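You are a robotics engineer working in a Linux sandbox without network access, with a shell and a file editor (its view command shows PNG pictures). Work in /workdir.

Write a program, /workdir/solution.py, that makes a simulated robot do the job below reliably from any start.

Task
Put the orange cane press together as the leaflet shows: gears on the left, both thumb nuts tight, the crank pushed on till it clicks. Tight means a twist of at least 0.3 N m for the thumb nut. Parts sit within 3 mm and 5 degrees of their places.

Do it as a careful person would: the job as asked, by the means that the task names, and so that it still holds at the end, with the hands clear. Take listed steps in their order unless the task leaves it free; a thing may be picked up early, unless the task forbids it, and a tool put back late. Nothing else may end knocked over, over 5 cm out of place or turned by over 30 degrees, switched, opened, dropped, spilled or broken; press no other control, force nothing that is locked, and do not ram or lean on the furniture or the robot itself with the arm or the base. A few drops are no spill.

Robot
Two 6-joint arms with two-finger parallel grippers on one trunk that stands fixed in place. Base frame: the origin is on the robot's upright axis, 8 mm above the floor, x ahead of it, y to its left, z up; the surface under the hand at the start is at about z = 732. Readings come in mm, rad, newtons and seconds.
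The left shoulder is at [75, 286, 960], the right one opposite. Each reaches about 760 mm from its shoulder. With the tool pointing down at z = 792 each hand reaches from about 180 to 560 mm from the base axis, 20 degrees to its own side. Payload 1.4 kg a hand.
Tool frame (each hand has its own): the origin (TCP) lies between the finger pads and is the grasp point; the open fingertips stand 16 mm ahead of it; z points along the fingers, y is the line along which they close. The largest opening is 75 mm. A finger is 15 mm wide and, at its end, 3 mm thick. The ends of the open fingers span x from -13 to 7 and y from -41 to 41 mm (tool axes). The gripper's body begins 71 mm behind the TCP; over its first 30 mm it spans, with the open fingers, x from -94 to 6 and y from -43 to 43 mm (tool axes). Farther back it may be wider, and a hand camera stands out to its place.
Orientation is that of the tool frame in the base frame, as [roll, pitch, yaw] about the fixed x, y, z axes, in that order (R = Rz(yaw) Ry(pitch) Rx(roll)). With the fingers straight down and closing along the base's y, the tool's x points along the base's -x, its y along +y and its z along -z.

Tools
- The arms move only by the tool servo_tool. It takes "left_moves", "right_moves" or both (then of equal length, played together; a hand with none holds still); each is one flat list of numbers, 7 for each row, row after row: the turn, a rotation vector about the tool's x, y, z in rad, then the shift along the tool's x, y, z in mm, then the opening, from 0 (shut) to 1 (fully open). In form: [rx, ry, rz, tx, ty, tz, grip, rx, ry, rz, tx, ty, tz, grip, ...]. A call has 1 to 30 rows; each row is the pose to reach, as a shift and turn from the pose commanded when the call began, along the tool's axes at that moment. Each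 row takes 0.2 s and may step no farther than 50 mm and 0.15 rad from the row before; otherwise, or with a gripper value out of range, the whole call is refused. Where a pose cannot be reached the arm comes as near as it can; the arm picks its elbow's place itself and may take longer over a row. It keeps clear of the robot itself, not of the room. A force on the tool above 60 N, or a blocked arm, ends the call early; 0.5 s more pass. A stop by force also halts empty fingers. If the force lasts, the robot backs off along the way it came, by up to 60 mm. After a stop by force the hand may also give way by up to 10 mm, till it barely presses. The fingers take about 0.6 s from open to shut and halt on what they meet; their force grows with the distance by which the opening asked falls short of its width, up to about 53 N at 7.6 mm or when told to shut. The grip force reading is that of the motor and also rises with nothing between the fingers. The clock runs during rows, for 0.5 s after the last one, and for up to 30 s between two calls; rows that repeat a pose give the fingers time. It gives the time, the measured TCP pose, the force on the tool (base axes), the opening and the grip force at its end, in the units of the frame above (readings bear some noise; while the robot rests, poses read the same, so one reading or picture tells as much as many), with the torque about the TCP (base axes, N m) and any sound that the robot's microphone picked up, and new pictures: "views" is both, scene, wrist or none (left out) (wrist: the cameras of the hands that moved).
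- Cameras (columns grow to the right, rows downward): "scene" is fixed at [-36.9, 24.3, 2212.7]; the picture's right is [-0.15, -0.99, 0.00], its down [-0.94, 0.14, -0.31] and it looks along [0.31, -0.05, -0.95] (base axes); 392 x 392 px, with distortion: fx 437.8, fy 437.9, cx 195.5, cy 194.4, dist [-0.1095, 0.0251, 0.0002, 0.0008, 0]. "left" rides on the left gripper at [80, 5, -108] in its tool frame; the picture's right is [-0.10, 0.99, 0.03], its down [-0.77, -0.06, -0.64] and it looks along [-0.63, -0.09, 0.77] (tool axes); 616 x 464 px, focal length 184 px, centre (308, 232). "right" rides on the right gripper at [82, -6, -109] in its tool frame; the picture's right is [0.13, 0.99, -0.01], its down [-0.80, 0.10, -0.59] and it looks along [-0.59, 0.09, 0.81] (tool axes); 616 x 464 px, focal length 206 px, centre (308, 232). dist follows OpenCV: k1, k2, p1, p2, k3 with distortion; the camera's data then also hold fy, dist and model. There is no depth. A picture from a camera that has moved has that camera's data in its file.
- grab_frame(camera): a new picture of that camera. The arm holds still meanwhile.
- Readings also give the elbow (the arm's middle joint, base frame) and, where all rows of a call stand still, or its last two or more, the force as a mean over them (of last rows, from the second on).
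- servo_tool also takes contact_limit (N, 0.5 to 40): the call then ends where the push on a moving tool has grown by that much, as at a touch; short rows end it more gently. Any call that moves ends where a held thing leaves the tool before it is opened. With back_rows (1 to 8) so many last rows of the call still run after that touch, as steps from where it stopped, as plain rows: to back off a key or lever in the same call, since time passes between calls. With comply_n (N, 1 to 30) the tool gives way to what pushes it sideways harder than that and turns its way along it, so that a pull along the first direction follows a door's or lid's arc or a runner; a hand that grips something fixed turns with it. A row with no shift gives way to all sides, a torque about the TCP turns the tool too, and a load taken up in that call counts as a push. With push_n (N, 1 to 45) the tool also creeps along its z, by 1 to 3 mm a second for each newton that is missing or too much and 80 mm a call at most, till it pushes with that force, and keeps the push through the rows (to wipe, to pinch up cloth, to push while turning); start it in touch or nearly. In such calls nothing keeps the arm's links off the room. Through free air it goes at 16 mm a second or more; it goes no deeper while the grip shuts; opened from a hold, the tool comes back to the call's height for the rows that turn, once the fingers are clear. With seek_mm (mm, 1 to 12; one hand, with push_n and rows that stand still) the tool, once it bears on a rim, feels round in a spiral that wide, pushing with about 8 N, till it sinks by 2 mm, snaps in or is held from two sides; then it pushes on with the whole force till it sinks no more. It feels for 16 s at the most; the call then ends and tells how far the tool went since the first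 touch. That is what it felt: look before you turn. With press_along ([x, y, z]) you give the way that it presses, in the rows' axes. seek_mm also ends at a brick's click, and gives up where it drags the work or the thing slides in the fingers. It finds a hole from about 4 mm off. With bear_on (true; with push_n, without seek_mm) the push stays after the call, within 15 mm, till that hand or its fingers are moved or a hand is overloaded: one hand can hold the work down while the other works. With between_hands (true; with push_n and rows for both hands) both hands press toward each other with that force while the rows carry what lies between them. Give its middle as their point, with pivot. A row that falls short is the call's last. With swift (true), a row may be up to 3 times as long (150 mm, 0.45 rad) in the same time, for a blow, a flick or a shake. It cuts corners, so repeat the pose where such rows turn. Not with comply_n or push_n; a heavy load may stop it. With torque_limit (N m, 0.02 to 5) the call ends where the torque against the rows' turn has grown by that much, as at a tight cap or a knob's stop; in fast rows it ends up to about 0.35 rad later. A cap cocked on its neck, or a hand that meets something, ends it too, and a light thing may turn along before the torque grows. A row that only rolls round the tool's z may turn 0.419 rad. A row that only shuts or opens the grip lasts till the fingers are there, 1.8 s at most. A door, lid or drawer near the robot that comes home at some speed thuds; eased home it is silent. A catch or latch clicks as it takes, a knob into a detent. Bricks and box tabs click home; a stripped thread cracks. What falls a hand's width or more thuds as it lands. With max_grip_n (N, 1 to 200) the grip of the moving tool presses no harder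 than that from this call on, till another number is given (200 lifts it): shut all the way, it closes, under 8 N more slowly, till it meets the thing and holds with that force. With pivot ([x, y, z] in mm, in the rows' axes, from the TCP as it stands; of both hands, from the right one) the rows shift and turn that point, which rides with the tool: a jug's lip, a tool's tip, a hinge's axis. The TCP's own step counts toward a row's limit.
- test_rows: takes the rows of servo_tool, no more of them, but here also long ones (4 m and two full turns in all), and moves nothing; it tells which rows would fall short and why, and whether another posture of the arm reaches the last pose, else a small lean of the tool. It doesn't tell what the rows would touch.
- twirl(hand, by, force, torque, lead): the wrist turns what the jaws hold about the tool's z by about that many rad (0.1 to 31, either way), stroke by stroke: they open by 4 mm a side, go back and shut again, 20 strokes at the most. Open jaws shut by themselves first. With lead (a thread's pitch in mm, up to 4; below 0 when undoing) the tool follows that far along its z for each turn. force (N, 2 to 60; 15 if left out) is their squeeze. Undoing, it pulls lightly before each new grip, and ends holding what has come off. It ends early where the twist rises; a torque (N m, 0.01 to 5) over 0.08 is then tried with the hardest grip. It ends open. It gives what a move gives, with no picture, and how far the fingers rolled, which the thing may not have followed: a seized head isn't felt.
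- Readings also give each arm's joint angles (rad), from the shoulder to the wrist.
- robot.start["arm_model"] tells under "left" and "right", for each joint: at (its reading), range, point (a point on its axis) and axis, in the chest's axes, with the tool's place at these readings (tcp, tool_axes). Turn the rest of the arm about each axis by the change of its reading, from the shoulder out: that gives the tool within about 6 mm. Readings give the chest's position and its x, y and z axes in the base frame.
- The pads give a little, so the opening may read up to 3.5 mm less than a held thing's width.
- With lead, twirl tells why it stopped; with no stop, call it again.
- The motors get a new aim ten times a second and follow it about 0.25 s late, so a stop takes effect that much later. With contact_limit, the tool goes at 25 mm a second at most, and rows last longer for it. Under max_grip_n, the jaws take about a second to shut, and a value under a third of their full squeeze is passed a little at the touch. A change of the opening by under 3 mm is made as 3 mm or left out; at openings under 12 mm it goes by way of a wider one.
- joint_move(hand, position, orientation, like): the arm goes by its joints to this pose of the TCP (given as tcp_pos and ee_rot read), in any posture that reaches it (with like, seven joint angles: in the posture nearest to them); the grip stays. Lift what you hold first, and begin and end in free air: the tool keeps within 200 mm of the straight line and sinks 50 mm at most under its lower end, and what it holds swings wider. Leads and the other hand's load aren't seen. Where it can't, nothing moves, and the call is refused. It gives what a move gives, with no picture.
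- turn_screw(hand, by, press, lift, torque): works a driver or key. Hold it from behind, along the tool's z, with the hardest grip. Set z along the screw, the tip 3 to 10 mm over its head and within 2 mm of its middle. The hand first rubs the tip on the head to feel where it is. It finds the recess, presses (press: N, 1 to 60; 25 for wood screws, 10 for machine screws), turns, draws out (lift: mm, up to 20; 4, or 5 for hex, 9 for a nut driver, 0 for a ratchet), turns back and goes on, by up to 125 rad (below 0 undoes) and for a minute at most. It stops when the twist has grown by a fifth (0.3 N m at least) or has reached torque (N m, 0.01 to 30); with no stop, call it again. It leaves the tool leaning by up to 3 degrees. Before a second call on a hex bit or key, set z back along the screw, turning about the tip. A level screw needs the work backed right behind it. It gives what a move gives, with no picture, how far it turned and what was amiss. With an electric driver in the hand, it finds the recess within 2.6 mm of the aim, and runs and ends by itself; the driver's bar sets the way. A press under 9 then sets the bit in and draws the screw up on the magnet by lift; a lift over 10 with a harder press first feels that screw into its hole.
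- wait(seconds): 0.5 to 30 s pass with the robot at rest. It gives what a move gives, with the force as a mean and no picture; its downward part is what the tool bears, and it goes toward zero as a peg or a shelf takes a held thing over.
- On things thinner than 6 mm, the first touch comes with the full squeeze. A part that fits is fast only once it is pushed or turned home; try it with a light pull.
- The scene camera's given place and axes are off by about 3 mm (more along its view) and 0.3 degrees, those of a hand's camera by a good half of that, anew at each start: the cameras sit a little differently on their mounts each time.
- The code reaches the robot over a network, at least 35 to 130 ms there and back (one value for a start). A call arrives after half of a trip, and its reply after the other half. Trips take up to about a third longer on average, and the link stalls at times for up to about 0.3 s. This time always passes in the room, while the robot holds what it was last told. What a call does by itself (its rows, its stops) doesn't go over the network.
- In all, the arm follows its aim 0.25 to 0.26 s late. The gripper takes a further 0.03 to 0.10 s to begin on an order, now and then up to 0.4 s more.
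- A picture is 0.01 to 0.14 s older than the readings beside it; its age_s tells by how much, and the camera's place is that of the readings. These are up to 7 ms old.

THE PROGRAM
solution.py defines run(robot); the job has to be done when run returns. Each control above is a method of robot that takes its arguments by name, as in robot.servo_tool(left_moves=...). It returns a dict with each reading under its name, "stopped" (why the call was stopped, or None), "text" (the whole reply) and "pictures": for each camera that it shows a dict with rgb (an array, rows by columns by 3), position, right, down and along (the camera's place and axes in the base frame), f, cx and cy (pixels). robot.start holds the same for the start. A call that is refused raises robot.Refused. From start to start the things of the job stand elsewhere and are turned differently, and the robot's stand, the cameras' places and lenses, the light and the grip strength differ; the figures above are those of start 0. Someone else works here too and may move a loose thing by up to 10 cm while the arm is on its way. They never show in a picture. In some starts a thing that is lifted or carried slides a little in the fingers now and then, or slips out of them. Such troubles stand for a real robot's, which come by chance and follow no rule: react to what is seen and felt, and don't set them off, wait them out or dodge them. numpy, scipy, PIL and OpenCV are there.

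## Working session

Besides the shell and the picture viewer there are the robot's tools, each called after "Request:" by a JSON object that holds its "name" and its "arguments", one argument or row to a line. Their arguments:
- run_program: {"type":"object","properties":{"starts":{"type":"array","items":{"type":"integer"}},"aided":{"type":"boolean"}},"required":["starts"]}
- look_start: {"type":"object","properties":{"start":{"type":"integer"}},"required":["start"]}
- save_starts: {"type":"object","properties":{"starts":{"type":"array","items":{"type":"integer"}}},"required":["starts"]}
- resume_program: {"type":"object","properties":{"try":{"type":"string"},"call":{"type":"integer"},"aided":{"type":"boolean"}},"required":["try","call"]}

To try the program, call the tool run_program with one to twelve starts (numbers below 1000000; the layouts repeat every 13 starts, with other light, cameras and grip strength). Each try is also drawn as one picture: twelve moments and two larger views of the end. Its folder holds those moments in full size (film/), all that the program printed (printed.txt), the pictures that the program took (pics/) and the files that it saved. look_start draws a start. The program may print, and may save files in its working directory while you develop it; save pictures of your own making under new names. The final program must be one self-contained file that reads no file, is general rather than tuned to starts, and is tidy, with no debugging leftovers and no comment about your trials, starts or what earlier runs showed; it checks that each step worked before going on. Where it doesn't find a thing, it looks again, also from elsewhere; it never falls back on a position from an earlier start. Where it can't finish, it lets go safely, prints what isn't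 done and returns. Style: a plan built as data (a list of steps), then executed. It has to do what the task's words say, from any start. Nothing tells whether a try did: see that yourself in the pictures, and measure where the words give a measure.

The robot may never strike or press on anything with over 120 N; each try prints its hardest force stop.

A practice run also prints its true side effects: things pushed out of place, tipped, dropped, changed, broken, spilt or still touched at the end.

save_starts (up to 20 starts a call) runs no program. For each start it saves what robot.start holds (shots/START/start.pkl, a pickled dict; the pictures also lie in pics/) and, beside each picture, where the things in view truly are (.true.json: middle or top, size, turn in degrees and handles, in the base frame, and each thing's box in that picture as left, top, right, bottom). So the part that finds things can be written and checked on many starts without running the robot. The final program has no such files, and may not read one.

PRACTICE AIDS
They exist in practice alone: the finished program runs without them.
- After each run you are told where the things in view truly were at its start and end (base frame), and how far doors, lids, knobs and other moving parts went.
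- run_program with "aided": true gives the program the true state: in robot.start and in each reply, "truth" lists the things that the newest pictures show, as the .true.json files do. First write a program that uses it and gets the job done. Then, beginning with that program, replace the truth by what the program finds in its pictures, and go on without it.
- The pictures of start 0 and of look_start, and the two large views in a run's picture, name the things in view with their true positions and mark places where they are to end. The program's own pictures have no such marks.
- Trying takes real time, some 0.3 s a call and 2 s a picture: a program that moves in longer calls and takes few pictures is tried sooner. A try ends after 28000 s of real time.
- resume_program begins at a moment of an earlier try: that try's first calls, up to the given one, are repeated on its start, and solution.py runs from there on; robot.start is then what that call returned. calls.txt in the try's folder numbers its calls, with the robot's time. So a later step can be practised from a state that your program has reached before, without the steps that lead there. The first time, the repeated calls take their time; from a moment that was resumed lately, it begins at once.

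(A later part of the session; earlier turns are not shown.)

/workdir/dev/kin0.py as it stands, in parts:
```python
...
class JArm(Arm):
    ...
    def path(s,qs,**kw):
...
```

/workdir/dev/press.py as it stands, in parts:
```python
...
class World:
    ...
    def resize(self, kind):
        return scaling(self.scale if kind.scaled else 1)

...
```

Request:
{"name": "run_program", "arguments": {
  "starts": [543,544,545,546,547,548]
}}

```text
start 543: the program ran to its end; ended at 2070 s after 1012 calls; force stops 0; side effects: none; picture: runs/079_start543/film.png
truly, at the start (base frame, mm): juice pan middle [362.0, 50.0, 760.0], turned -130.0 degrees; brass bearing middle [346.0, -97.0, 759.0], turned -71.0 degrees; brass bearing middle [450.0, -324.0, 759.0], turned -16.0 degrees; white bearing middle [479.0, 38.0, 771.0], turned -81.0 degrees; white bearing middle [529.0, 335.0, 771.0], turned 131.0 degrees; black bearing middle [331.0, 247.0, 765.0], turned 82.0 degrees; black bearing middle [428.0, 323.0, 765.0], turned 17.0 degrees; green gear roller middle [561.0, -361.0, 783.0], turned -111.0 degrees; blue gear roller middle [627.0, -389.0, 783.0], turned -102.0 degrees; top plate middle [421.0, -423.0, 763.0], turned 15.0 degrees; thumb nut middle [571.0, 39.0, 757.0], turned -25.0 degrees; thumb nut middle [381.0, 170.0, 757.0], turned -74.0 degrees; press crank middle [651.0, 202.0, 760.0], turned 1.0 degrees; roller rest middle [594.0, -375.0, 759.0], turned -101.0 degrees; press leaflet middle [789.0, -262.0, 882.0], turned -85.0 degrees
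truly, at the end (base frame, mm): juice pan middle [500.0, -140.0, 772.0], turned -81.0 degrees; brass bearing middle [495.0, -85.0, 803.0], turned -84.0 degrees; brass bearing middle [507.0, -195.0, 803.0], turned -84.0 degrees; white bearing middle [495.0, -85.0, 835.0], turned -84.0 degrees; white bearing middle [507.0, -195.0, 835.0], turned 96.0 degrees; black bearing middle [495.0, -85.0, 874.0], turned 97.0 degrees; green gear roller middle [501.0, -133.0, 813.0], turned -174.0 degrees; blue gear roller middle [502.0, -147.0, 857.0], turned 6.0 degrees; top plate middle [502.0, -141.0, 905.0], turned 96.0 degrees; thumb nut middle [467.0, -89.0, 906.0], turned 33.0 degrees; thumb nut middle [534.0, -192.0, 906.0], turned -65.0 degrees; press crank middle [513.0, -259.0, 821.0], turned -175.0 degrees
right white bearing: the left arm stopped short: stopped in row 7 (left hand): the held thing left the tool; the commanded pose is now the measured one
left black bearing: the black bearing did not sit right
The press is put together.

start 544: the program ran to its end; ended at 1828 s after 896 calls; force stops 0; side effects: none; picture: runs/079_start544/film.png
truly, at the start (base frame, mm): juice pan middle [393.0, 209.0, 756.0], turned 131.0 degrees; brass bearing middle [387.0, -149.0, 755.0], turned 133.0 degrees; brass bearing middle [341.0, -75.0, 755.0], turned -46.0 degrees; white bearing middle [311.0, 384.0, 768.0], turned -151.0 degrees; white bearing middle [496.0, 243.0, 768.0], turned -91.0 degrees; black bearing middle [324.0, 108.0, 761.0], turned 124.0 degrees; black bearing middle [327.0, 320.0, 761.0], turned -104.0 degrees; green gear roller middle [525.0, -228.0, 777.0], turned -89.0 degrees; blue gear roller middle [601.0,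 -201.0, 777.0], turned -142.0 degrees; top plate middle [648.0, 114.0, 759.0], turned -113.0 degrees; thumb nut middle [605.0, 341.0, 753.0], turned 28.0 degrees; thumb nut middle [316.0, -24.0, 753.0], turned -99.0 degrees; press crank middle [376.0, -234.0, 756.0], turned 173.0 degrees; roller rest middle [561.0, -211.0, 753.0], turned -55.0 degrees; press leaflet middle [843.0, -285.0, 877.0], turned -81.0 degrees
truly, at the end (base frame, mm): juice pan middle [473.0, -20.0, 769.0], turned 95.0 degrees; brass bearing middle [480.0, -80.0, 802.0], turned 97.0 degrees; white bearing middle [479.0, -80.0, 837.0], turned 97.0 degrees; black bearing middle [479.0, -80.0, 878.0], turned 97.0 degrees; green gear roller middle [471.0, -16.0, 813.0], turned -173.0 degrees; blue gear roller middle [472.0, -26.0, 861.0], turned 7.0 degrees; top plate middle [471.0, -20.0, 912.0], turned -83.0 degrees; thumb nut middle [509.0, -76.0, 914.0], turned -48.0 degrees; thumb nut middle [436.0, 35.0, 914.0], turned 24.0 degrees; press crank middle [488.0, -147.0, 822.0], turned 7.0 degrees
right black bearing: the left arm stopped short: stopped in row 26 (left hand): the held thing left the tool; the commanded pose is now the measured one
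left thumb nut: the left arm stopped short: stopped in row 26 (left hand): the held thing left the tool; the commanded pose is now the measured one
left thumb nut: the thumb nut is not where it was
The press is put together.

start 545: the program ran to its end; ended at 1987 s after 980 calls; force stops 0; side effects: none; picture: runs/079_start545/film.png
truly, at the start (base frame, mm): juice pan middle [290.0, -345.0, 743.0], turned 78.0 degrees; brass bearing middle [306.0, -183.0, 742.0], turned 15.0 degrees; brass bearing middle [491.0, 55.0, 742.0], turned 94.0 degrees; white bearing middle [313.0, 219.0, 754.0], turned -26.0 degrees; white bearing middle [540.0, -80.0, 754.0], turned 25.0 degrees; black bearing middle [448.0, 204.0, 748.0], turned 130.0 degrees; black bearing middle [392.0, 249.0, 748.0], turned 15.0 degrees; green gear roller middle [530.0, -293.0, 764.0], turned -93.0 degrees; blue gear roller middle [600.0, -310.0, 764.0], turned -97.0 degrees; top plate middle [709.0, -6.0, 746.0], turned 166.0 degrees; thumb nut middle [320.0, -47.0, 739.0], turned -32.0 degrees; thumb nut middle [534.0, 302.0, 739.0], turned 135.0 degrees; press crank middle [351.0, 99.0, 743.0], turned -165.0 degrees; roller rest middle [565.0, -301.0, 739.0], turned -93.0 degrees; press leaflet middle [769.0, -388.0, 863.0], turned -100.0 degrees
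truly, at the end (base frame, mm): juice pan middle [438.0, -100.0, 755.0], turned -93.0 degrees; brass bearing middle [441.0, -41.0, 789.0], turned -93.0 degrees; brass bearing middle [435.0, -160.0, 789.0], turned 87.0 degrees; white bearing middle [434.0, -159.0, 824.0], turned -94.0 degrees; white bearing middle [440.0, -40.0, 824.0], turned 87.0 degrees; black bearing middle [441.0, -40.0, 865.0], turned 87.0 degrees; black bearing middle [434.0, -160.0, 865.0], turned -94.0 degrees; green gear roller middle [439.0, -94.0, 800.0], turned 177.0 degrees; blue gear roller middle [436.0, -106.0, 847.0], turned -3.0 degrees; top plate middle [437.0, -100.0, 899.0], turned 87.0 degrees; thumb nut middle [411.0, -39.0, 900.0], turned 164.0 degrees; thumb nut middle [464.0, -161.0, 900.0], turned -69.0 degrees; press crank middle [424.0, -228.0, 809.0], turned 177.0 degrees
right black bearing: the fingers did not get to the black bearing
left thumb nut: the thumb nut did not find its way in
The press is put together.

start 546: the program ran to its end; ended at 3327 s after 1671 calls; force stops 0; side effects: none; picture: runs/079_start546/film.png
truly, at the start (base frame, mm): juice pan middle [320.0, -429.0, 743.0], turned 139.0 degrees; brass bearing middle [380.0, 180.0, 742.0], turned 132.0 degrees; brass bearing middle [427.0, 296.0, 742.0], turned -20.0 degrees; white bearing middle [366.0, 323.0, 754.0], turned -145.0 degrees; white bearing middle [362.0, -39.0, 754.0], turned 85.0 degrees; black bearing middle [561.0, 227.0, 748.0], turned 171.0 degrees; black bearing middle [480.0, -15.0, 748.0], turned 160.0 degrees; green gear roller middle [488.0, -415.0, 764.0], turned -178.0 degrees; blue gear roller middle [561.0, -435.0, 764.0], turned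 180.0 degrees; top plate middle [637.0, -24.0, 746.0], turned 148.0 degrees; thumb nut middle [347.0, -132.0, 740.0], turned -89.0 degrees; thumb nut middle [291.0, -102.0, 740.0], turned 36.0 degrees; press crank middle [333.0, 48.0, 743.0], turned 126.0 degrees
truly, at the end (base frame, mm): juice pan middle [458.0, -156.0, 755.0], turned -92.0 degrees; brass bearing middle [458.0, -98.0, 787.0], turned 88.0 degrees; brass bearing middle [454.0, -209.0, 787.0], turned 88.0 degrees; white bearing middle [455.0, -210.0, 819.0], turned -92.0 degrees; white bearing middle [458.0, -98.0, 819.0], turned 88.0 degrees; black bearing middle [458.0, -98.0, 858.0], turned -92.0 degrees; green gear roller middle [458.0, -148.0, 797.0], turned 178.0 degrees; blue gear roller middle [456.0, -162.0, 841.0], turned -2.0 degrees; top plate middle [456.0, -154.0, 890.0], turned 87.0 degrees; thumb nut middle [482.0, -211.0, 891.0], turned 97.0 degrees; thumb nut middle [430.0, -98.0, 891.0], turned -8.0 degrees; press crank middle [453.0, -276.0, 805.0], turned -1.0 degrees
juice pan: the juice pan did not go in
juice pan: the juice pan did not sit right
left white bearing: the white bearing is not where it was
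left white bearing: the white bearing is not where it was
left thumb nut: the right arm stopped short: stopped in row 17 (right hand): the held thing left the tool; the commanded pose is now the measured one
right thumb nut: the thumb nut is not where it was
right thumb nut: the thumb nut is not where it was
right thumb nut: the thumb nut is not where it was
right thumb nut: the thumb nut did not find its way in
right thumb nut: the thumb nut did not find its way in
right thumb nut: the thumb nut did not find its way in
right thumb nut: the thumb nut did not find its way in
The press is put together.

start 547: the program ran to its end; ended at 1790 s after 850 calls; force stops 0; side effects: none; picture: runs/079_start547/film.png
truly, at the start (base frame, mm): juice pan middle [687.0, -39.0, 761.0], turned 59.0 degrees; brass bearing middle [438.0, -263.0, 760.0], turned 131.0 degrees; brass bearing middle [354.0, -107.0, 760.0], turned 117.0 degrees; white bearing middle [315.0, -192.0, 772.0], turned -103.0 degrees; white bearing middle [444.0, 3.0, 772.0], turned 156.0 degrees; black bearing middle [418.0, 110.0, 766.0], turned 58.0 degrees; black bearing middle [520.0, 134.0, 766.0], turned 23.0 degrees; green gear roller middle [510.0, -335.0, 783.0], turned -98.0 degrees; blue gear roller middle [585.0, -341.0, 783.0], turned -116.0 degrees; top plate middle [377.0, -363.0, 764.0], turned -143.0 degrees; thumb nut middle [426.0, 183.0, 758.0], turned 3.0 degrees; thumb nut middle [585.0, 121.0, 758.0], turned 59.0 degrees; press crank middle [326.0, 65.0, 761.0], turned 160.0 degrees; roller rest middle [547.0, -338.0, 759.0], turned -84.0 degrees; press leaflet middle [838.0, -381.0, 882.0], turned -70.0 degrees
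truly, at the end (base frame, mm): juice pan middle [474.0, -137.0, 772.0], turned 94.0 degrees; brass bearing middle [478.0, -192.0, 804.0], turned 94.0 degrees; brass bearing middle [471.0, -81.0, 804.0], turned 94.0 degrees; white bearing middle [478.0, -192.0, 837.0], turned -86.0 degrees; white bearing middle [471.0, -81.0, 837.0], turned 94.0 degrees; black bearing middle [471.0, -81.0, 875.0], turned -86.0 degrees; black bearing middle [478.0, -192.0, 875.0], turned -86.0 degrees; green gear roller middle [474.0, -131.0, 814.0], turned -176.0 degrees; blue gear roller middle [474.0, -141.0, 859.0], turned 4.0 degrees; top plate middle [475.0, -137.0, 907.0], turned 93.0 degrees; thumb nut middle [506.0, -190.0, 908.0], turned 119.0 degrees; thumb nut middle [443.0, -83.0, 908.0], turned -157.0 degrees; press crank middle [482.0, -255.0, 822.0], turned 178.0 degrees
juice pan: the juice pan did not sit right
The press is put together.

start 548: the program ran to its end; ended at 1995 s after 927 calls; force stops 0; side effects: none; picture: runs/079_start548/film.png
truly, at the start (base frame, mm): juice pan middle [382.0, -407.0, 744.0], turned -108.0 degrees; brass bearing middle [415.0, -296.0, 743.0], turned 163.0 degrees; brass bearing middle [495.0, 137.0, 743.0], turned 4.0 degrees; white bearing middle [374.0, 272.0, 756.0], turned -101.0 degrees; white bearing middle [528.0, 73.0, 756.0], turned -174.0 degrees; black bearing middle [348.0, -71.0, 749.0], turned -141.0 degrees; black bearing middle [564.0, 244.0, 749.0], turned 117.0 degrees; green gear roller middle [534.0, -355.0, 765.0], turned -161.0 degrees; blue gear roller middle [605.0, -374.0, 765.0], turned -160.0 degrees; top plate middle [672.0, -69.0, 747.0], turned 17.0 degrees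; thumb nut middle [403.0, -140.0, 741.0], turned 49.0 degrees; thumb nut middle [392.0, 197.0, 741.0], turned -55.0 degrees; press crank middle [383.0, 66.0, 744.0], turned 33.0 degrees; roller rest middle [569.0, -364.0, 740.0], turned -95.0 degrees
truly, at the end (base frame, mm): juice pan middle [496.0, -151.0, 757.0], turned -96.0 degrees; brass bearing middle [490.0, -210.0, 791.0], turned 84.0 degrees; white bearing middle [490.0, -211.0, 826.0], turned -96.0 degrees; green gear roller middle [496.0, -144.0, 802.0], turned 174.0 degrees; blue gear roller middle [496.0, -158.0, 850.0], turned -6.0 degrees; top plate middle [495.0, -151.0, 901.0], turned -96.0 degrees; thumb nut middle [472.0, -88.0, 903.0], turned -5.0 degrees; thumb nut middle [519.0, -214.0, 903.0], turned 161.0 degrees; press crank middle [483.0, -281.0, 810.0], turned -4.0 degrees
left brass bearing: the right arm stopped short: stopped in row 21 (right hand): the held thing left the tool; the commanded pose is now the measured one
right brass bearing: the brass bearing is not where it was
The press is put together.
```

```bash
cd /workdir && ls runs/079_start544/film | head -20; cat dev/fin.py | head -20; python3 - <<'E'
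import cv2,numpy as np,glob,os
rows=[]
for s in range(543,549):
    fs=sorted([f for f in glob.glob(f'runs/079_start{s}/pics/*.png') if 'scene' not in f],key=lambda f:int(os.path.basename(f).split('_')[0]))
    im=cv2.imread(f'runs/079_start{s}/film.png'); print(im.shape,fs[-1])
E
cd dev && timeout 500 python3 panoff.py 079_start546 456 -154 -2.5 890 755 150 420
```

```text
00_0s.png
01_38s.png
02_121s.png
03_184s.png
04_286s.png
05_453s.png
06_630s.png
07_942s.png
08_1098s.png
09_1283s.png
10_1583s.png
11_1828s.png
"final offsets of the parts by truth, in the frame's axes, against the mean of the bearings"
from dv import *
for d in sorted(x for a in sys.argv[1:] for x in glob.glob(f'/workdir/runs/{a}*')):
    try: L,A=pickle.load(open(d+'/L.pkl','rb'))
    except: continue
    last={}
    for l in L:
        g={}
        for x in l[3].get('truth') or (): g.setdefault(x['name'],[]).append(x)
        for k,v in g.items():
            if len(v)>=len(last.get(k,())): last[k]=v
    if 'top plate' not in last or last['top plate'][0]['centre'][2]<850: continue
    B=np.array([x['centre'] for k in last if 'bearing' in k for x in last[k]]); c=B.mean(0); u=np.linalg.svd((B-c)[:,:2])[2][0]; u*=np.sign(u[1]); R=np.array([[u[1],-u[0]],u]); yaw=math.atan2(-u[0],u[1])/DEG
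    s=last['blue gear roller'][0]['size'][2]/187.5
    f=lambda k,o=0:' '.join(str((R@(x['centre']-c)[:2]-(0,o*s)).round(1)) for x in last[k])
    p=last['juice pan'][0]
    print(d[-12:],'pan',f('juice pan'),round((p['yaw']-yaw+45)%90-45),p['tilt'],'green',f('green gear roller',7.75),'blue',f('blue gear roller',-6),'plate',f('top plate'),'nuts',(R@(np.mean([x['centre'] for x in last['thumb nut']],0)-c)[:2]).round(1))
(1000, 1280, 3) runs/079_start543/pics/1041_right.png
(1000, 1280, 3) runs/079_start544/pics/920_right.png
(1000, 1280, 3) runs/079_start545/pics/1018_right.png
(1000, 1280, 3) runs/079_start546/pics/1705_right.png
(1000, 1280, 3) runs/079_start547/pics/867_right.png
(1000, 1280, 3) runs/079_start548/pics/954_right.png
152 right 0.54 0.59 [-1.4 -1.2  0.5  0.3  2.7 -0.6] [-202.  -10.  112.] 0.963
158 left 0.63 0.65 [-3.4 -0.2  0.2 -0.3  4.3 -0.6] [-204.   24.  112.] 0.963
163 right 0.57 0.73 [-6.2 -2.4  0.6  0.9  1.5 -0.6] [-75.  59. 220.] 0.963
168 left 0.63 0.64 [-3.2 -2.  -0.  -0.5  4.  -0.1] [-209.   24.  116.] 0.963
173 right 0.45 0.41 [-4.1 -1.3 -0.1  0.3  3.7 -0. ] [-185.   -6.  160.] 0.963
182 right 0.58 0.61 [ 1.8 -0.5 -0.3 -0.   0.4  0.2] [-46. -84. 220.] 0.963
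187 left 0.63 0.67 [ 0.4 -0.9  0.4  0.   1.4  0.2] [-208.   21.  224.] 0.963
192 right 0.57 0.68 [ 2.6 -2.5 -0.2  1.  -0.8  0. ] [-73.  60. 220.] 0.963
197 left 0.66 0.69 [ 0.5 -0.4  0.4  0.2  1.3  0.6] [-208.   23.  221.] 0.963
201 right 0.51 0.53 [ 0.3 -0.8  0.2 -0.   1.8 -0.1] [-141.   -5.  166.] 0.963
217 right 0.58 0.54 [ 0.1 -1.  -0.4  0.1  2.  -1.1] [-202.   -9.  116.] 0.963
222 left 0.66 0.69 [ 3.5 -2.   0.1 -0.3 -2.2  0.9] [ 56. 116. 294.] 0.963
227 right 0.61 0.66 [ 1.2 -1.4 -0.2 -0.7  2.5  0.2] [-40. -86. 219.] 0.963
230 left 0.68 0.75 [ 2.6  0.7 -0.4  0.9 -1.2  0.5] [-122.   11.  286.] 0.963
250 left 0.60 0.60 [ 1.2 -1.3  0.6 -0.3  2.2 -0.1] [-137.  313.  228.] 0.963
251 right 0.59 0.60 [ 1.9 -0.3  0.2 -0.2  0.1  0.1] [-132.   49.  250.] 0.963
253 left 0.57 0.60 [ 1.5 -1.3  0.7 -0.2  1.8 -0. ] [-137.  313.  229.] 0.963
254 right 0.58 0.63 [ 0.3 -0.3  0.3 -0.1  2.1 -0.3] [-132.   49.  221.] 0.963
277 left 0.64 0.59 [ 0.4 -2.5  1.1 -0.8  0.9 -1.1] [-176.  197.  167.] 0.963
301 left 0.67 0.68 [ 2.4 -1.8  0.4 -0.1 -0.3  0.2] [-170.  144.  311.] 0.963
302 right 0.60 0.53 [ 2.5 -1.7  0.3  0.1 -0.5  0.7] [-127.  -59.  265.] 0.963
304 left 0.66 0.69 [ 3.  -2.1  0.5 -0.  -0.6 -0.4] [-170.  144.  311.] 0.963
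305 right 0.58 0.58 [ 2.7 -0.7  0.2  0.4 -0.8  0.5] [-124.  -60.  234.] 0.963
316 right 0.52 0.63 [ 2.2  1.3 -0.  -0.1 -0.7  0.2] [ -91. -183.  129.] 0.963
330 left 0.62 0.67 [ 2.2 -2.2  0.6 -0.2  0.9 -0.3] [-186.  197.  311.] 0.963
331 right 0.52 0.59 [ 2.   0.  -0.1 -0.1  0.2 -0.1] [ -42. -128.  234.] 0.963
333 left 0.57 0.64 [ 2.3 -2.4  0.6 -0.1  0.7 -0. ] [-186.  197.  311.] 0.963
334 right 0.48 0.59 [ 1.5  0.2  0.  -0.1  1.6  0.2] [ -37. -125.  218.] 0.963
337 left 0.48 0.41 [ 2.9 -0.1  0.1  0.2 -0.5 -0.5] [-185.  196.  311.] 0.963
338 right 0.54 0.51 [ 0.3 -0.4 -0.   0.1  4.7  0. ] [ -37. -126.  139.] 0.963
346 right 0.50 0.39 [ 2.  -1.1 -0.6 -0.3  0.7  0. ] [-10. -63. 219.] 0.963
348 right 0.48 0.46 [-2.3 -1.5  0.4 -0.7  0.7  0.7] [-249.  111.  145.] 0.963
350 right 0.50 0.43 [-1.  -0.8  0.1  0.2  3.   0.7] [-154.  135.  184.] 0.963
365 right 0.54 0.45 [-1.  -0.8 -0.1  0.1  1.4  0.9] [-145. -174.  384.] 0.963
367 right 0.57 0.52 [ 4.7 -1.2 -0.2 -0.2 -0.5 -0.1] [-97. -76. 376.] 0.962
369 right 0.47 0.50 [ 1.1  0.9  0.1 -0.4  3.5 -1.1] [-179.   50.  383.] 0.962
377 right 0.47 0.49 [ 1.9 -2.1  0.7 -0.5 -0.  -0.2] [-140.  163.  194.] 0.963
384 right 0.50 0.49 [ 0.8 -2.   0.7 -0.6  1.5 -0.6] [-137.  161.  193.] 0.963
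387 left 0.62 0.57 [ 2.5 -2.   0.7 -0.4  0.7 -0.1] [-207.  140.  230.] 0.962
388 right 0.55 0.44 [ 0.8  0.1  0.3 -0.5 -0.9 -0. ] [-97.  52. 314.] 0.962
390 left 0.62 0.58 [ 2.4 -2.   0.7 -0.4  0.7 -0.2] [-207.  140.  229.] 0.962
391 right 0.53 0.50 [-1.4  1.1  0.9 -0.1  3.1  0.4] [-99.  51. 278.] 0.963
```

```bash
cd /workdir && cat > dev/ends.py <<'E'
import cv2,numpy as np,sys
ims=[]
for r in sys.argv[1:]:
    im=cv2.imread(f'{r}/film.png')[520:]; cv2.putText(im,r[-3:],(5,470),0,1,(0,0,255),2); ims.append(im)
while len(ims)%2: ims.append(ims[0]*0)
cv2.imwrite('/tmp/m.png',cv2.resize(np.vstack([np.hstack(ims[k:k+2]) for k in range(0,len(ims),2)]),None,fx=.78,fy=.78,interpolation=cv2.INTER_AREA))
E
python3 dev/ends.py runs/079_*
```

```text
(no output)
```

View /tmp/m.png

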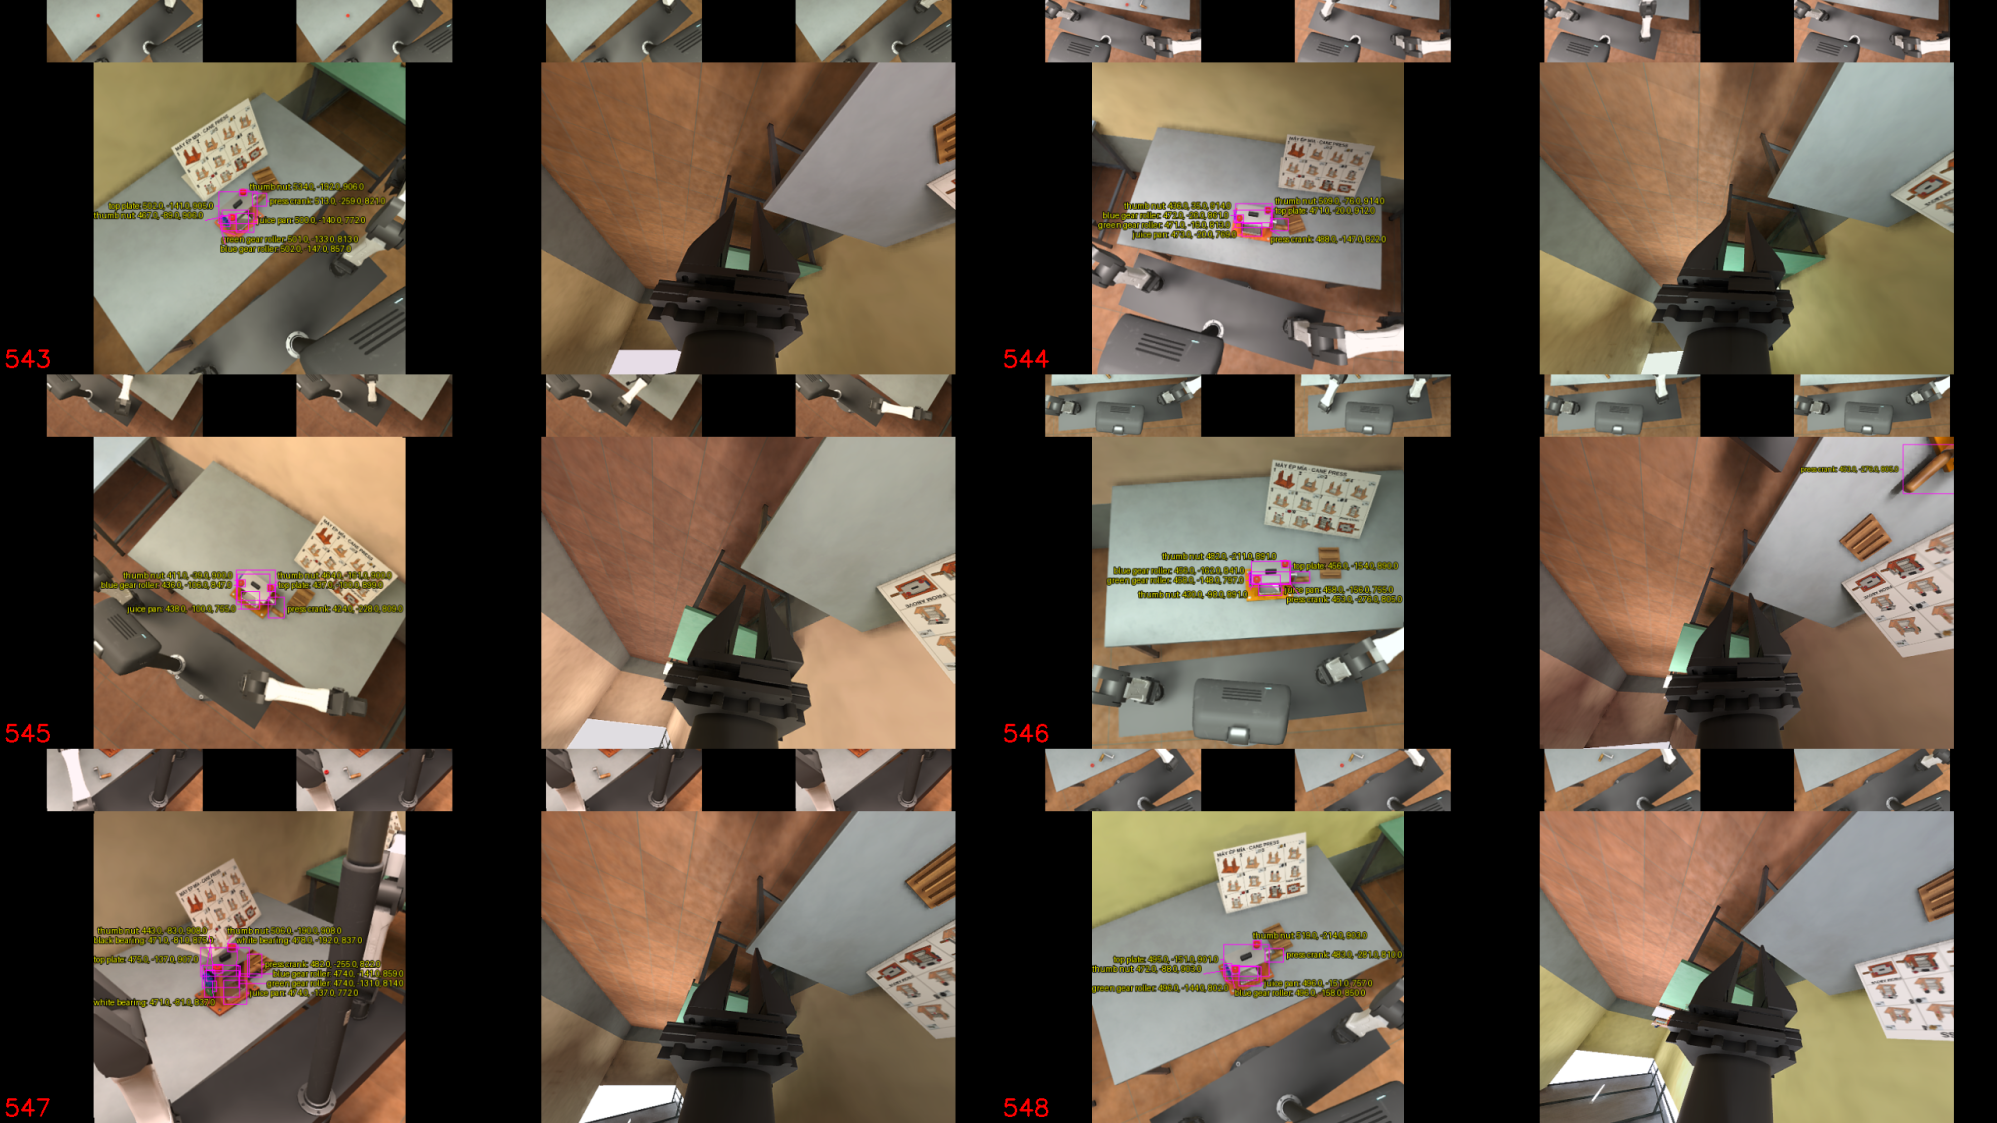

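Request:
{"name": "run_program", "arguments": {
  "starts": [549,550,551,552,553,554,555]
}}

```text
start 549: the program ran to its end; ended at 2057 s after 974 calls; force stops 0; side effects: none; picture: runs/080_start549/film.png
truly, at the start (base frame, mm): juice pan middle [394.0, -353.0, 749.0], turned -89.0 degrees; brass bearing middle [683.0, 176.0, 748.0], turned 147.0 degrees; brass bearing middle [315.0, 195.0, 748.0], turned -114.0 degrees; white bearing middle [499.0, 360.0, 760.0], turned 79.0 degrees; white bearing middle [393.0, 287.0, 760.0], turned -175.0 degrees; black bearing middle [621.0, 315.0, 754.0], turned -108.0 degrees; black bearing middle [400.0, 215.0, 754.0], turned -39.0 degrees; green gear roller middle [542.0, -333.0, 770.0], turned -68.0 degrees; blue gear roller middle [596.0, -289.0, 770.0], turned -52.0 degrees; top plate middle [524.0, 78.0, 752.0], turned -25.0 degrees; thumb nut middle [342.0, -91.0, 745.0], turned 83.0 degrees; thumb nut middle [384.0, -185.0, 745.0], turned 97.0 degrees; press crank middle [331.0, 56.0, 749.0], turned 37.0 degrees; roller rest middle [569.0, -311.0, 745.0], turned -39.0 degrees; press leaflet middle [840.0, -264.0, 870.0], turned -89.0 degrees
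truly, at the end (base frame, mm): juice pan middle [467.0, -95.0, 760.0], turned -87.0 degrees; brass bearing middle [470.0, -151.0, 793.0], turned 93.0 degrees; white bearing middle [470.0, -150.0, 826.0], turned -87.0 degrees; black bearing middle [470.0, -150.0, 866.0], turned 93.0 degrees; green gear roller middle [467.0, -89.0, 803.0], turned -177.0 degrees; blue gear roller middle [467.0, -100.0, 849.0], turned 3.0 degrees; top plate middle [466.0, -94.0, 898.0], turned -87.0 degrees; thumb nut middle [498.0, -149.0, 900.0], turned 102.0 degrees; thumb nut middle [435.0, -38.0, 900.0], turned 160.0 degrees; press crank middle [473.0, -217.0, 811.0], turned 152.0 degrees
right brass bearing: there is no place to put the brass bearing
right brass bearing: there is no place to put the brass bearing
left white bearing: the white bearing is not where it was
left white bearing: the white bearing is not where it was
The press is put together.

start 550: the program ran to its end; ended at 1722 s after 809 calls; force stops 0; side effects: none; picture: runs/080_start550/film.png
truly, at the start (base frame, mm): juice pan middle [250.0, 247.0, 751.0], turned -103.0 degrees; brass bearing middle [562.0, 362.0, 750.0], turned -164.0 degrees; brass bearing middle [245.0, -30.0, 750.0], turned 150.0 degrees; white bearing middle [459.0, 44.0, 762.0], turned -64.0 degrees; white bearing middle [475.0, 311.0, 762.0], turned 11.0 degrees; black bearing middle [370.0, 389.0, 756.0], turned -112.0 degrees; black bearing middle [437.0, 242.0, 756.0], turned -43.0 degrees; green gear roller middle [361.0, -184.0, 771.0], turned -90.0 degrees; blue gear roller middle [432.0, -172.0, 771.0], turned -104.0 degrees; top plate middle [588.0, 159.0, 754.0], turned -86.0 degrees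; thumb nut middle [233.0, 161.0, 748.0], turned -133.0 degrees; thumb nut middle [215.0, 37.0, 748.0], turned -88.0 degrees; press crank middle [226.0, -142.0, 751.0], turned -178.0 degrees; roller rest middle [396.0, -178.0, 749.0], turned -70.0 degrees; press leaflet middle [684.0, -200.0, 873.0], turned -85.0 degrees
truly, at the end (base frame, mm): juice pan middle [355.0, 57.0, 762.0], turned 87.0 degrees; brass bearing middle [352.0, 4.0, 793.0], turned -91.0 degrees; brass bearing middle [355.0, 114.0, 793.0], turned 89.0 degrees; white bearing middle [355.0, 113.0, 826.0], turned -91.0 degrees; white bearing middle [353.0, 4.0, 826.0], turned 89.0 degrees; black bearing middle [353.0, 4.0, 863.0], turned -91.0 degrees; black bearing middle [355.0, 113.0, 863.0], turned -91.0 degrees; green gear roller middle [353.0, 66.0, 803.0], turned 179.0 degrees; blue gear roller middle [354.0, 53.0, 847.0], turned -1.0 degrees; top plate middle [355.0, 60.0, 894.0], turned -91.0 degrees; thumb nut middle [380.0, 4.0, 895.0], turned -18.0 degrees; thumb nut middle [328.0, 114.0, 895.0], turned 171.0 degrees; press crank middle [353.0, -59.0, 811.0], turned 0.0 degrees
The press is put together.

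start 551: the program ran to its end; ended at 1983 s after 940 calls; force stops 0; side effects: none; picture: runs/080_start551/film.png
truly, at the start (base frame, mm): juice pan middle [380.0, 173.0, 756.0], turned 179.0 degrees; brass bearing middle [378.0, 307.0, 755.0], turned -67.0 degrees; brass bearing middle [283.0, 176.0, 755.0], turned 161.0 degrees; white bearing middle [367.0, 365.0, 768.0], turned 174.0 degrees; white bearing middle [711.0, 255.0, 768.0], turned -74.0 degrees; black bearing middle [478.0, 282.0, 761.0], turned 88.0 degrees; black bearing middle [297.0, 262.0, 761.0], turned 5.0 degrees; green gear roller middle [558.0, -261.0, 779.0], turned -43.0 degrees; blue gear roller middle [619.0, -219.0, 779.0], turned -48.0 degrees; top plate middle [636.0, 133.0, 759.0], turned 65.0 degrees; thumb nut middle [353.0, 18.0, 753.0], turned 94.0 degrees; thumb nut middle [315.0, -142.0, 753.0], turned -105.0 degrees; press crank middle [370.0, -266.0, 756.0], turned 170.0 degrees; roller rest middle [588.0, -240.0, 753.0], turned -44.0 degrees; press leaflet middle [831.0, -233.0, 876.0], turned -79.0 degrees
truly, at the end (base frame, mm): juice pan middle [481.0, -38.0, 769.0], turned 92.0 degrees; brass bearing middle [482.0, -99.0, 803.0], turned -89.0 degrees; brass bearing middle [479.0, 22.0, 803.0], turned -89.0 degrees; white bearing middle [482.0, -100.0, 839.0], turned 92.0 degrees; white bearing middle [479.0, 22.0, 839.0], turned -89.0 degrees; black bearing middle [479.0, 22.0, 880.0], turned 91.0 degrees; green gear roller middle [480.0, -33.0, 814.0], turned -179.0 degrees; blue gear roller middle [480.0, -46.0, 862.0], turned 2.0 degrees; top plate middle [479.0, -38.0, 914.0], turned 91.0 degrees; thumb nut middle [449.0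, 21.0, 916.0], turned -148.0 degrees; thumb nut middle [512.0, -99.0, 916.0], turned -32.0 degrees; press crank middle [485.0, -170.0, 823.0], turned 2.0 degrees
juice pan: the fingers missed the juice pan
juice pan: the juice pan is not where it was
juice pan: the fingers did not get to the juice pan
left thumb nut: the nut did not go down tight
The press is put together.

start 552: the program ran to its end; ended at 2102 s after 989 calls; force stops 0; side effects: none; picture: runs/080_start552/film.png
truly, at the start (base frame, mm): juice pan middle [328.0, -7.0, 761.0], turned 1.0 degrees; brass bearing middle [438.0, -123.0, 760.0], turned 162.0 degrees; brass bearing middle [215.0, 49.0, 760.0], turned 63.0 degrees; white bearing middle [459.0, 190.0, 773.0], turned -150.0 degrees; white bearing middle [535.0, 99.0, 773.0], turned -27.0 degrees; black bearing middle [483.0, -219.0, 766.0], turned 139.0 degrees; black bearing middle [386.0, 227.0, 766.0], turned -26.0 degrees; green gear roller middle [672.0, -203.0, 784.0], turned -48.0 degrees; blue gear roller middle [733.0, -167.0, 784.0], turned -50.0 degrees; top plate middle [607.0, 241.0, 764.0], turned 101.0 degrees; thumb nut middle [237.0, 156.0, 758.0], turned -132.0 degrees; thumb nut middle [345.0, 326.0, 758.0], turned 88.0 degrees; press crank middle [579.0, -331.0, 761.0], turned -119.0 degrees; roller rest middle [702.0, -185.0, 758.0], turned -49.0 degrees
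truly, at the end (base frame, mm): juice pan middle [512.0, -38.0, 774.0], turned -50.0 degrees; brass bearing middle [472.0, 7.0, 807.0], turned 132.0 degrees; brass bearing middle [553.0, -81.0, 807.0], turned -47.0 degrees; white bearing middle [552.0, -81.0, 843.0], turned 133.0 degrees; white bearing middle [472.0, 7.0, 843.0], turned -47.0 degrees; black bearing middle [472.0, 7.0, 884.0], turned 133.0 degrees; green gear roller middle [507.0, -32.0, 818.0], turned -137.0 degrees; blue gear roller middle [518.0, -42.0, 866.0], turned 43.0 degrees; top plate middle [512.0, -36.0, 918.0], turned 132.0 degrees; thumb nut middle [450.0, -13.0, 919.0], turned 13.0 degrees; thumb nut middle [574.0, -61.0, 919.0], turned -113.0 degrees; press crank middle [600.0, -133.0, 827.0], turned -138.0 degrees
right white bearing: the white bearing is not where it was
right white bearing: the white bearing is not where it was
The press is put together.

start 553: the program ran to its end; ended at 1866 s after 684 calls; force stops 0; side effects: cp head on the floor; picture: runs/080_start553/film.png
truly, at the start (base frame, mm): juice pan middle [386.0, 97.0, 745.0], turned -14.0 degrees; brass bearing middle [310.0, -176.0, 745.0], turned 24.0 degrees; brass bearing middle [455.0, 50.0, 745.0], turned 164.0 degrees; white bearing middle [281.0, 274.0, 756.0], turned -137.0 degrees; white bearing middle [309.0, -282.0, 756.0], turned 104.0 degrees; black bearing middle [521.0, 228.0, 750.0], turned 9.0 degrees; black bearing middle [375.0, 289.0, 750.0], turned -45.0 degrees; green gear roller middle [457.0, -378.0, 768.0], turned 23.0 degrees; blue gear roller middle [523.0, -362.0, 768.0], turned 24.0 degrees; top plate middle [558.0, -79.0, 748.0], turned -85.0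 degrees; thumb nut middle [358.0, -18.0, 742.0], turned 153.0 degrees; thumb nut middle [272.0, -123.0, 742.0], turned -135.0 degrees; press crank middle [320.0, -399.0, 745.0], turned 171.0 degrees; roller rest middle [490.0, -370.0, 744.0], turned -65.0 degrees
truly, at the end (base frame, mm): juice pan middle [403.0, -167.0, 757.0], turned -95.0 degrees; white bearing middle [398.0, -221.0, 819.0], turned -94.0 degrees; white bearing middle [406.0, -113.0, 819.0], turned 86.0 degrees; black bearing middle [406.0, -113.0, 857.0], turned -94.0 degrees; green gear roller middle [404.0, -160.0, 797.0], turned 176.0 degrees; blue gear roller middle [402.0, -171.0, 840.0], turned 176.0 degrees; top plate middle [558.0, -79.0, 748.0], turned -85.0 degrees; thumb nut middle [358.0, -18.0, 742.0], turned 153.0 degrees; thumb nut middle [272.0, -123.0, 742.0], turned -135.0 degrees; press crank middle [320.0, -399.0, 745.0], turned 171.0 degrees
juice pan: the juice pan did not sit right
left black bearing: the black bearing is not where it was
left black bearing: the black bearing is gone
right black bearing: the black bearing is out of reach
right black bearing: the black bearing is out of reach
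right black bearing: the black bearing is out of reach
right black bearing: the black bearing is out of reach
right black bearing: the black bearing is out of reach
right black bearing: the black bearing is not where it was
right black bearing: the black bearing is out of reach
right black bearing: the black bearing is out of reach
right black bearing: the black bearing is out of reach
right black bearing: the black bearing is out of reach
right black bearing: the black bearing is out of reach
right black bearing: the black bearing is out of reach
right black bearing: the black bearing is out of reach
right black bearing: the black bearing is out of reach
right black bearing: the black bearing is out of reach
right black bearing: the black bearing is out of reach
right black bearing: the black bearing is out of reach
right black bearing: the black bearing is out of reach
right black bearing: the black bearing is out of reach
right black bearing: the black bearing is out of reach
right black bearing: the black bearing is out of reach
right black bearing: the black bearing is out of reach
right black bearing: the black bearing is out of reach
right black bearing: the black bearing is out of reach
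right black bearing: the black bearing is out of reach
right black bearing: the black bearing is out of reach
right black bearing: the black bearing is out of reach
right black bearing: the black bearing is out of reach
right black bearing: the black bearing is out of reach
right black bearing: the black bearing is out of reach
Not done: right black bearing, top plate, left thumb nut, right thumb nut, crank

start 554: the program ran to its end; ended at 1824 s after 938 calls; force stops 0; side effects: none; picture: runs/080_start554/film.png
truly, at the start (base frame, mm): juice pan middle [278.0, 196.0, 745.0], turned -96.0 degrees; brass bearing middle [316.0, 488.0, 744.0], turned -47.0 degrees; brass bearing middle [462.0, 275.0, 744.0], turned -85.0 degrees; white bearing middle [387.0, 391.0, 756.0], turned -156.0 degrees; white bearing middle [427.0, 116.0, 756.0], turned -81.0 degrees; black bearing middle [315.0, 40.0, 750.0], turned 46.0 degrees; black bearing middle [481.0, 147.0, 750.0], turned -150.0 degrees; green gear roller middle [474.0, -254.0, 766.0], turned -71.0 degrees; blue gear roller middle [546.0, -240.0, 766.0], turned -68.0 degrees; top plate middle [647.0, 164.0, 748.0], turned -32.0 degrees; thumb nut middle [245.0, 92.0, 742.0], turned -104.0 degrees; thumb nut middle [302.0, -65.0, 742.0], turned -159.0 degrees; press crank middle [281.0, -199.0, 745.0], turned 175.0 degrees; roller rest middle [510.0, -247.0, 742.0], turned -68.0 degrees; press leaflet middle [749.0, -223.0, 866.0], turned -98.0 degrees
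truly, at the end (base frame, mm): juice pan middle [419.0, -10.0, 757.0], turned 89.0 degrees; brass bearing middle [419.0, -66.0, 789.0], turned -90.0 degrees; brass bearing middle [421.0, 47.0, 789.0], turned -91.0 degrees; white bearing middle [419.0, -67.0, 822.0], turned -91.0 degrees; white bearing middle [421.0, 47.0, 822.0], turned -91.0 degrees; black bearing middle [421.0, 47.0, 861.0], turned 89.0 degrees; green gear roller middle [421.0, -2.0, 799.0], turned 179.0 degrees; blue gear roller middle [420.0, -16.0, 845.0], turned -1.0 degrees; top plate middle [421.0, -9.0, 894.0], turned -91.0 degrees; thumb nut middle [448.0, -67.0, 895.0], turned 164.0 degrees; thumb nut middle [392.0, 47.0, 895.0], turned -62.0 degrees; press crank middle [418.0, -133.0, 807.0], turned 5.0 degrees
left thumb nut: the nut did not go down tight
The press is put together.

start 555: the program ran to its end; ended at 2171 s after 1092 calls; force stops 0; side effects: none; picture: runs/080_start555/film.png
truly, at the start (base frame, mm): juice pan middle [426.0, 135.0, 742.0], turned -93.0 degrees; brass bearing middle [416.0, -86.0, 741.0], turned 40.0 degrees; brass bearing middle [420.0, -186.0, 741.0], turned 77.0 degrees; white bearing middle [347.0, 337.0, 753.0], turned -119.0 degrees; white bearing middle [565.0, 142.0, 753.0], turned -179.0 degrees; black bearing middle [405.0, 265.0, 747.0], turned -167.0 degrees; black bearing middle [346.0, 240.0, 747.0], turned 87.0 degrees; green gear roller middle [524.0, -278.0, 763.0], turned -87.0 degrees; blue gear roller middle [599.0, -283.0, 763.0], turned -84.0 degrees; top plate middle [676.0, 46.0, 745.0], turned 104.0 degrees; thumb nut middle [385.0, -12.0, 739.0], turned 175.0 degrees; thumb nut middle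 [437.0, 410.0, 739.0], turned -91.0 degrees; press crank middle [392.0, -310.0, 742.0], turned 172.0 degrees
truly, at the end (base frame, mm): juice pan middle [516.0, -73.0, 754.0], turned -86.0 degrees; brass bearing middle [520.0, -130.0, 786.0], turned 94.0 degrees; white bearing middle [519.0, -131.0, 820.0], turned -86.0 degrees; black bearing middle [519.0, -130.0, 859.0], turned 94.0 degrees; green gear roller middle [515.0, -67.0, 797.0], turned -176.0 degrees; blue gear roller middle [516.0, -79.0, 842.0], turned 4.0 degrees; top plate middle [516.0, -74.0, 891.0], turned 93.0 degrees; thumb nut middle [483.0, -18.0, 893.0], turned -65.0 degrees; thumb nut middle [548.0, -128.0, 893.0], turned -64.0 degrees; press crank middle [524.0, -196.0, 805.0], turned 15.0 degrees
juice pan: the juice pan is not where it was
juice pan: the juice pan did not sit right
The press is put together.
```

```bash
cd /workdir && cmp solution.py dev/solution_078.py && wc -l solution.py && ls runs | tail -15 && ls runs/080_start553 && cat runs/080_start553/printed.txt | head -80
```

```text
2478 solution.py
078_start541
078_start542
079_start543
079_start544
079_start545
079_start546
079_start547
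079_start548
080_start549
080_start550
080_start551
080_start552
080_start553
080_start554
080_start555
calls.txt
film
film.png
pics
printed.txt
solution.py
juice pan: the juice pan did not sit right
left black bearing: the black bearing is not where it was
left black bearing: the black bearing is gone
right black bearing: the black bearing is out of reach
right black bearing: the black bearing is out of reach
right black bearing: the black bearing is out of reach
right black bearing: the black bearing is out of reach
right black bearing: the black bearing is out of reach
right black bearing: the black bearing is not where it was
right black bearing: the black bearing is out of reach
right black bearing: the black bearing is out of reach
right black bearing: the black bearing is out of reach
right black bearing: the black bearing is out of reach
right black bearing: the black bearing is out of reach
right black bearing: the black bearing is out of reach
right black bearing: the black bearing is out of reach
right black bearing: the black bearing is out of reach
right black bearing: the black bearing is out of reach
right black bearing: the black bearing is out of reach
right black bearing: the black bearing is out of reach
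right black bearing: the black bearing is out of reach
right black bearing: the black bearing is out of reach
right black bearing: the black bearing is out of reach
right black bearing: the black bearing is out of reach
right black bearing: the black bearing is out of reach
right black bearing: the black bearing is out of reach
right black bearing: the black bearing is out of reach
right black bearing: the black bearing is out of reach
right black bearing: the black bearing is out of reach
right black bearing: the black bearing is out of reach
right black bearing: the black bearing is out of reach
right black bearing: the black bearing is out of reach
right black bearing: the black bearing is out of reach
Not done: right black bearing, top plate, left thumb nut, right thumb nut, crank
```

```bash
cd /workdir && cat dev/ends.py; ls dev src; wc -l src/*
```

```text
import cv2,numpy as np,sys
ims=[]
for r in sys.argv[1:]:
    im=cv2.imread(f'{r}/film.png')[520:]; cv2.putText(im,r[-3:],(5,470),0,1,(0,0,255),2); ims.append(im)
while len(ims)%2: ims.append(ims[0]*0)
cv2.imwrite('/tmp/m.png',cv2.resize(np.vstack([np.hstack(ims[k:k+2]) for k in range(0,len(ims),2)]),None,fx=.78,fy=.78,interpolation=cv2.INTER_AREA))
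dev:
__pycache__
a.txt
b.txt
bad1.pkl
bad2.pkl
be0.py
bt.py
build.py
c1.py
cal0.py
cb.py
cfg.py
ck.py
ck2.py
ck3.py
ckf.py
ckv.pkl
ckv.py
ckv2.py
ckv3.pkl
ckv3.py
cl.py
crop.py
crop0.py
drift.py
drift2.py
dv.py
e.py
e1.py
ec.py
ed.py
ends.py
ff.py
fin.py
flip.py
flip2.py
fr0.py
fr1.pkl
fr1.py
gm.py
gr0.py
harness.py
k0.py
kin0.py
lag.py
lay.py
lf.py
lg
ly2.py
mkobs.py
mkobs2.py
mont.py
nuts.py
nuts2.py
obs019.pkl
ov.py
ovn.py
pa0.py
panall.py
panall0.pkl
panall1.pkl
panall2.py
panoff.py
pans.py
pans2.py
pans3.pkl
pans3.py
pans4.py
pans4_0.pkl
pans4_1.pkl
pans5.py
pans6.py
pb.py
pf.py
pl.py
pl2.py
pl3.py
pl4.py
plf.py
press.py
pu.py
pu2.py
pu3.py
pu4.py
pu5.py
pu6.py
pulses.pkl
pv.pkl
pv.py
rnd.py
rnd2.py
rolloff.py
rp.py
rs.py
sh0.py
slips.py
sm.py
solution_046.py
solution_056.py
solution_061.py
solution_063.py
solution_070.py
solution_072.py
solution_078.py
src_032
src_033
src_036
src_040
src_043
src_044
src_046
src_052
src_056
src_061
src_063
src_070
src_072
src_078
sv.out
sv.py
sv2.py
sv3.py
svall.py
sw.py
t1.py
t10.py
t11.py
t12.py
t13.py
t14.py
t147.py
t15.py
t16.py
t2.py
t3.py
t4.py
t5.py
t6.py
t7.py
t8.py
t9.py
te.py
tk.py
to.py
tr.py
tsh.py
tsh2.py
tv.py
tz.py
vis0.py
w0.pkl
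w1.pkl
w1.py
w10.pkl
w12.pkl
w2.pkl
w2.py
w3.out
w3.pkl
w3.py
w4.pkl
w4.py
w5.pkl
w5.py
w6.pkl
w6.py
w7.pkl
w7.py
w8.out
w8.pkl
w8.py
w9.pkl
w9.py
z1.py
z2.py
z3.py
zoom.py

src:
p1_geometry.py
p2_shapes.py
p3_vision.py
p4_things.py
p5_filter.py
p6_world.py
p7_hand.py
p8_planner.py
p9_work.py
   181 src/p1_geometry.py
   208 src/p2_shapes.py
   227 src/p3_vision.py
   103 src/p4_things.py
   209 src/p5_filter.py
   350 src/p6_world.py
   194 src/p7_hand.py
   387 src/p8_planner.py
   603 src/p9_work.py
  2462 total
```

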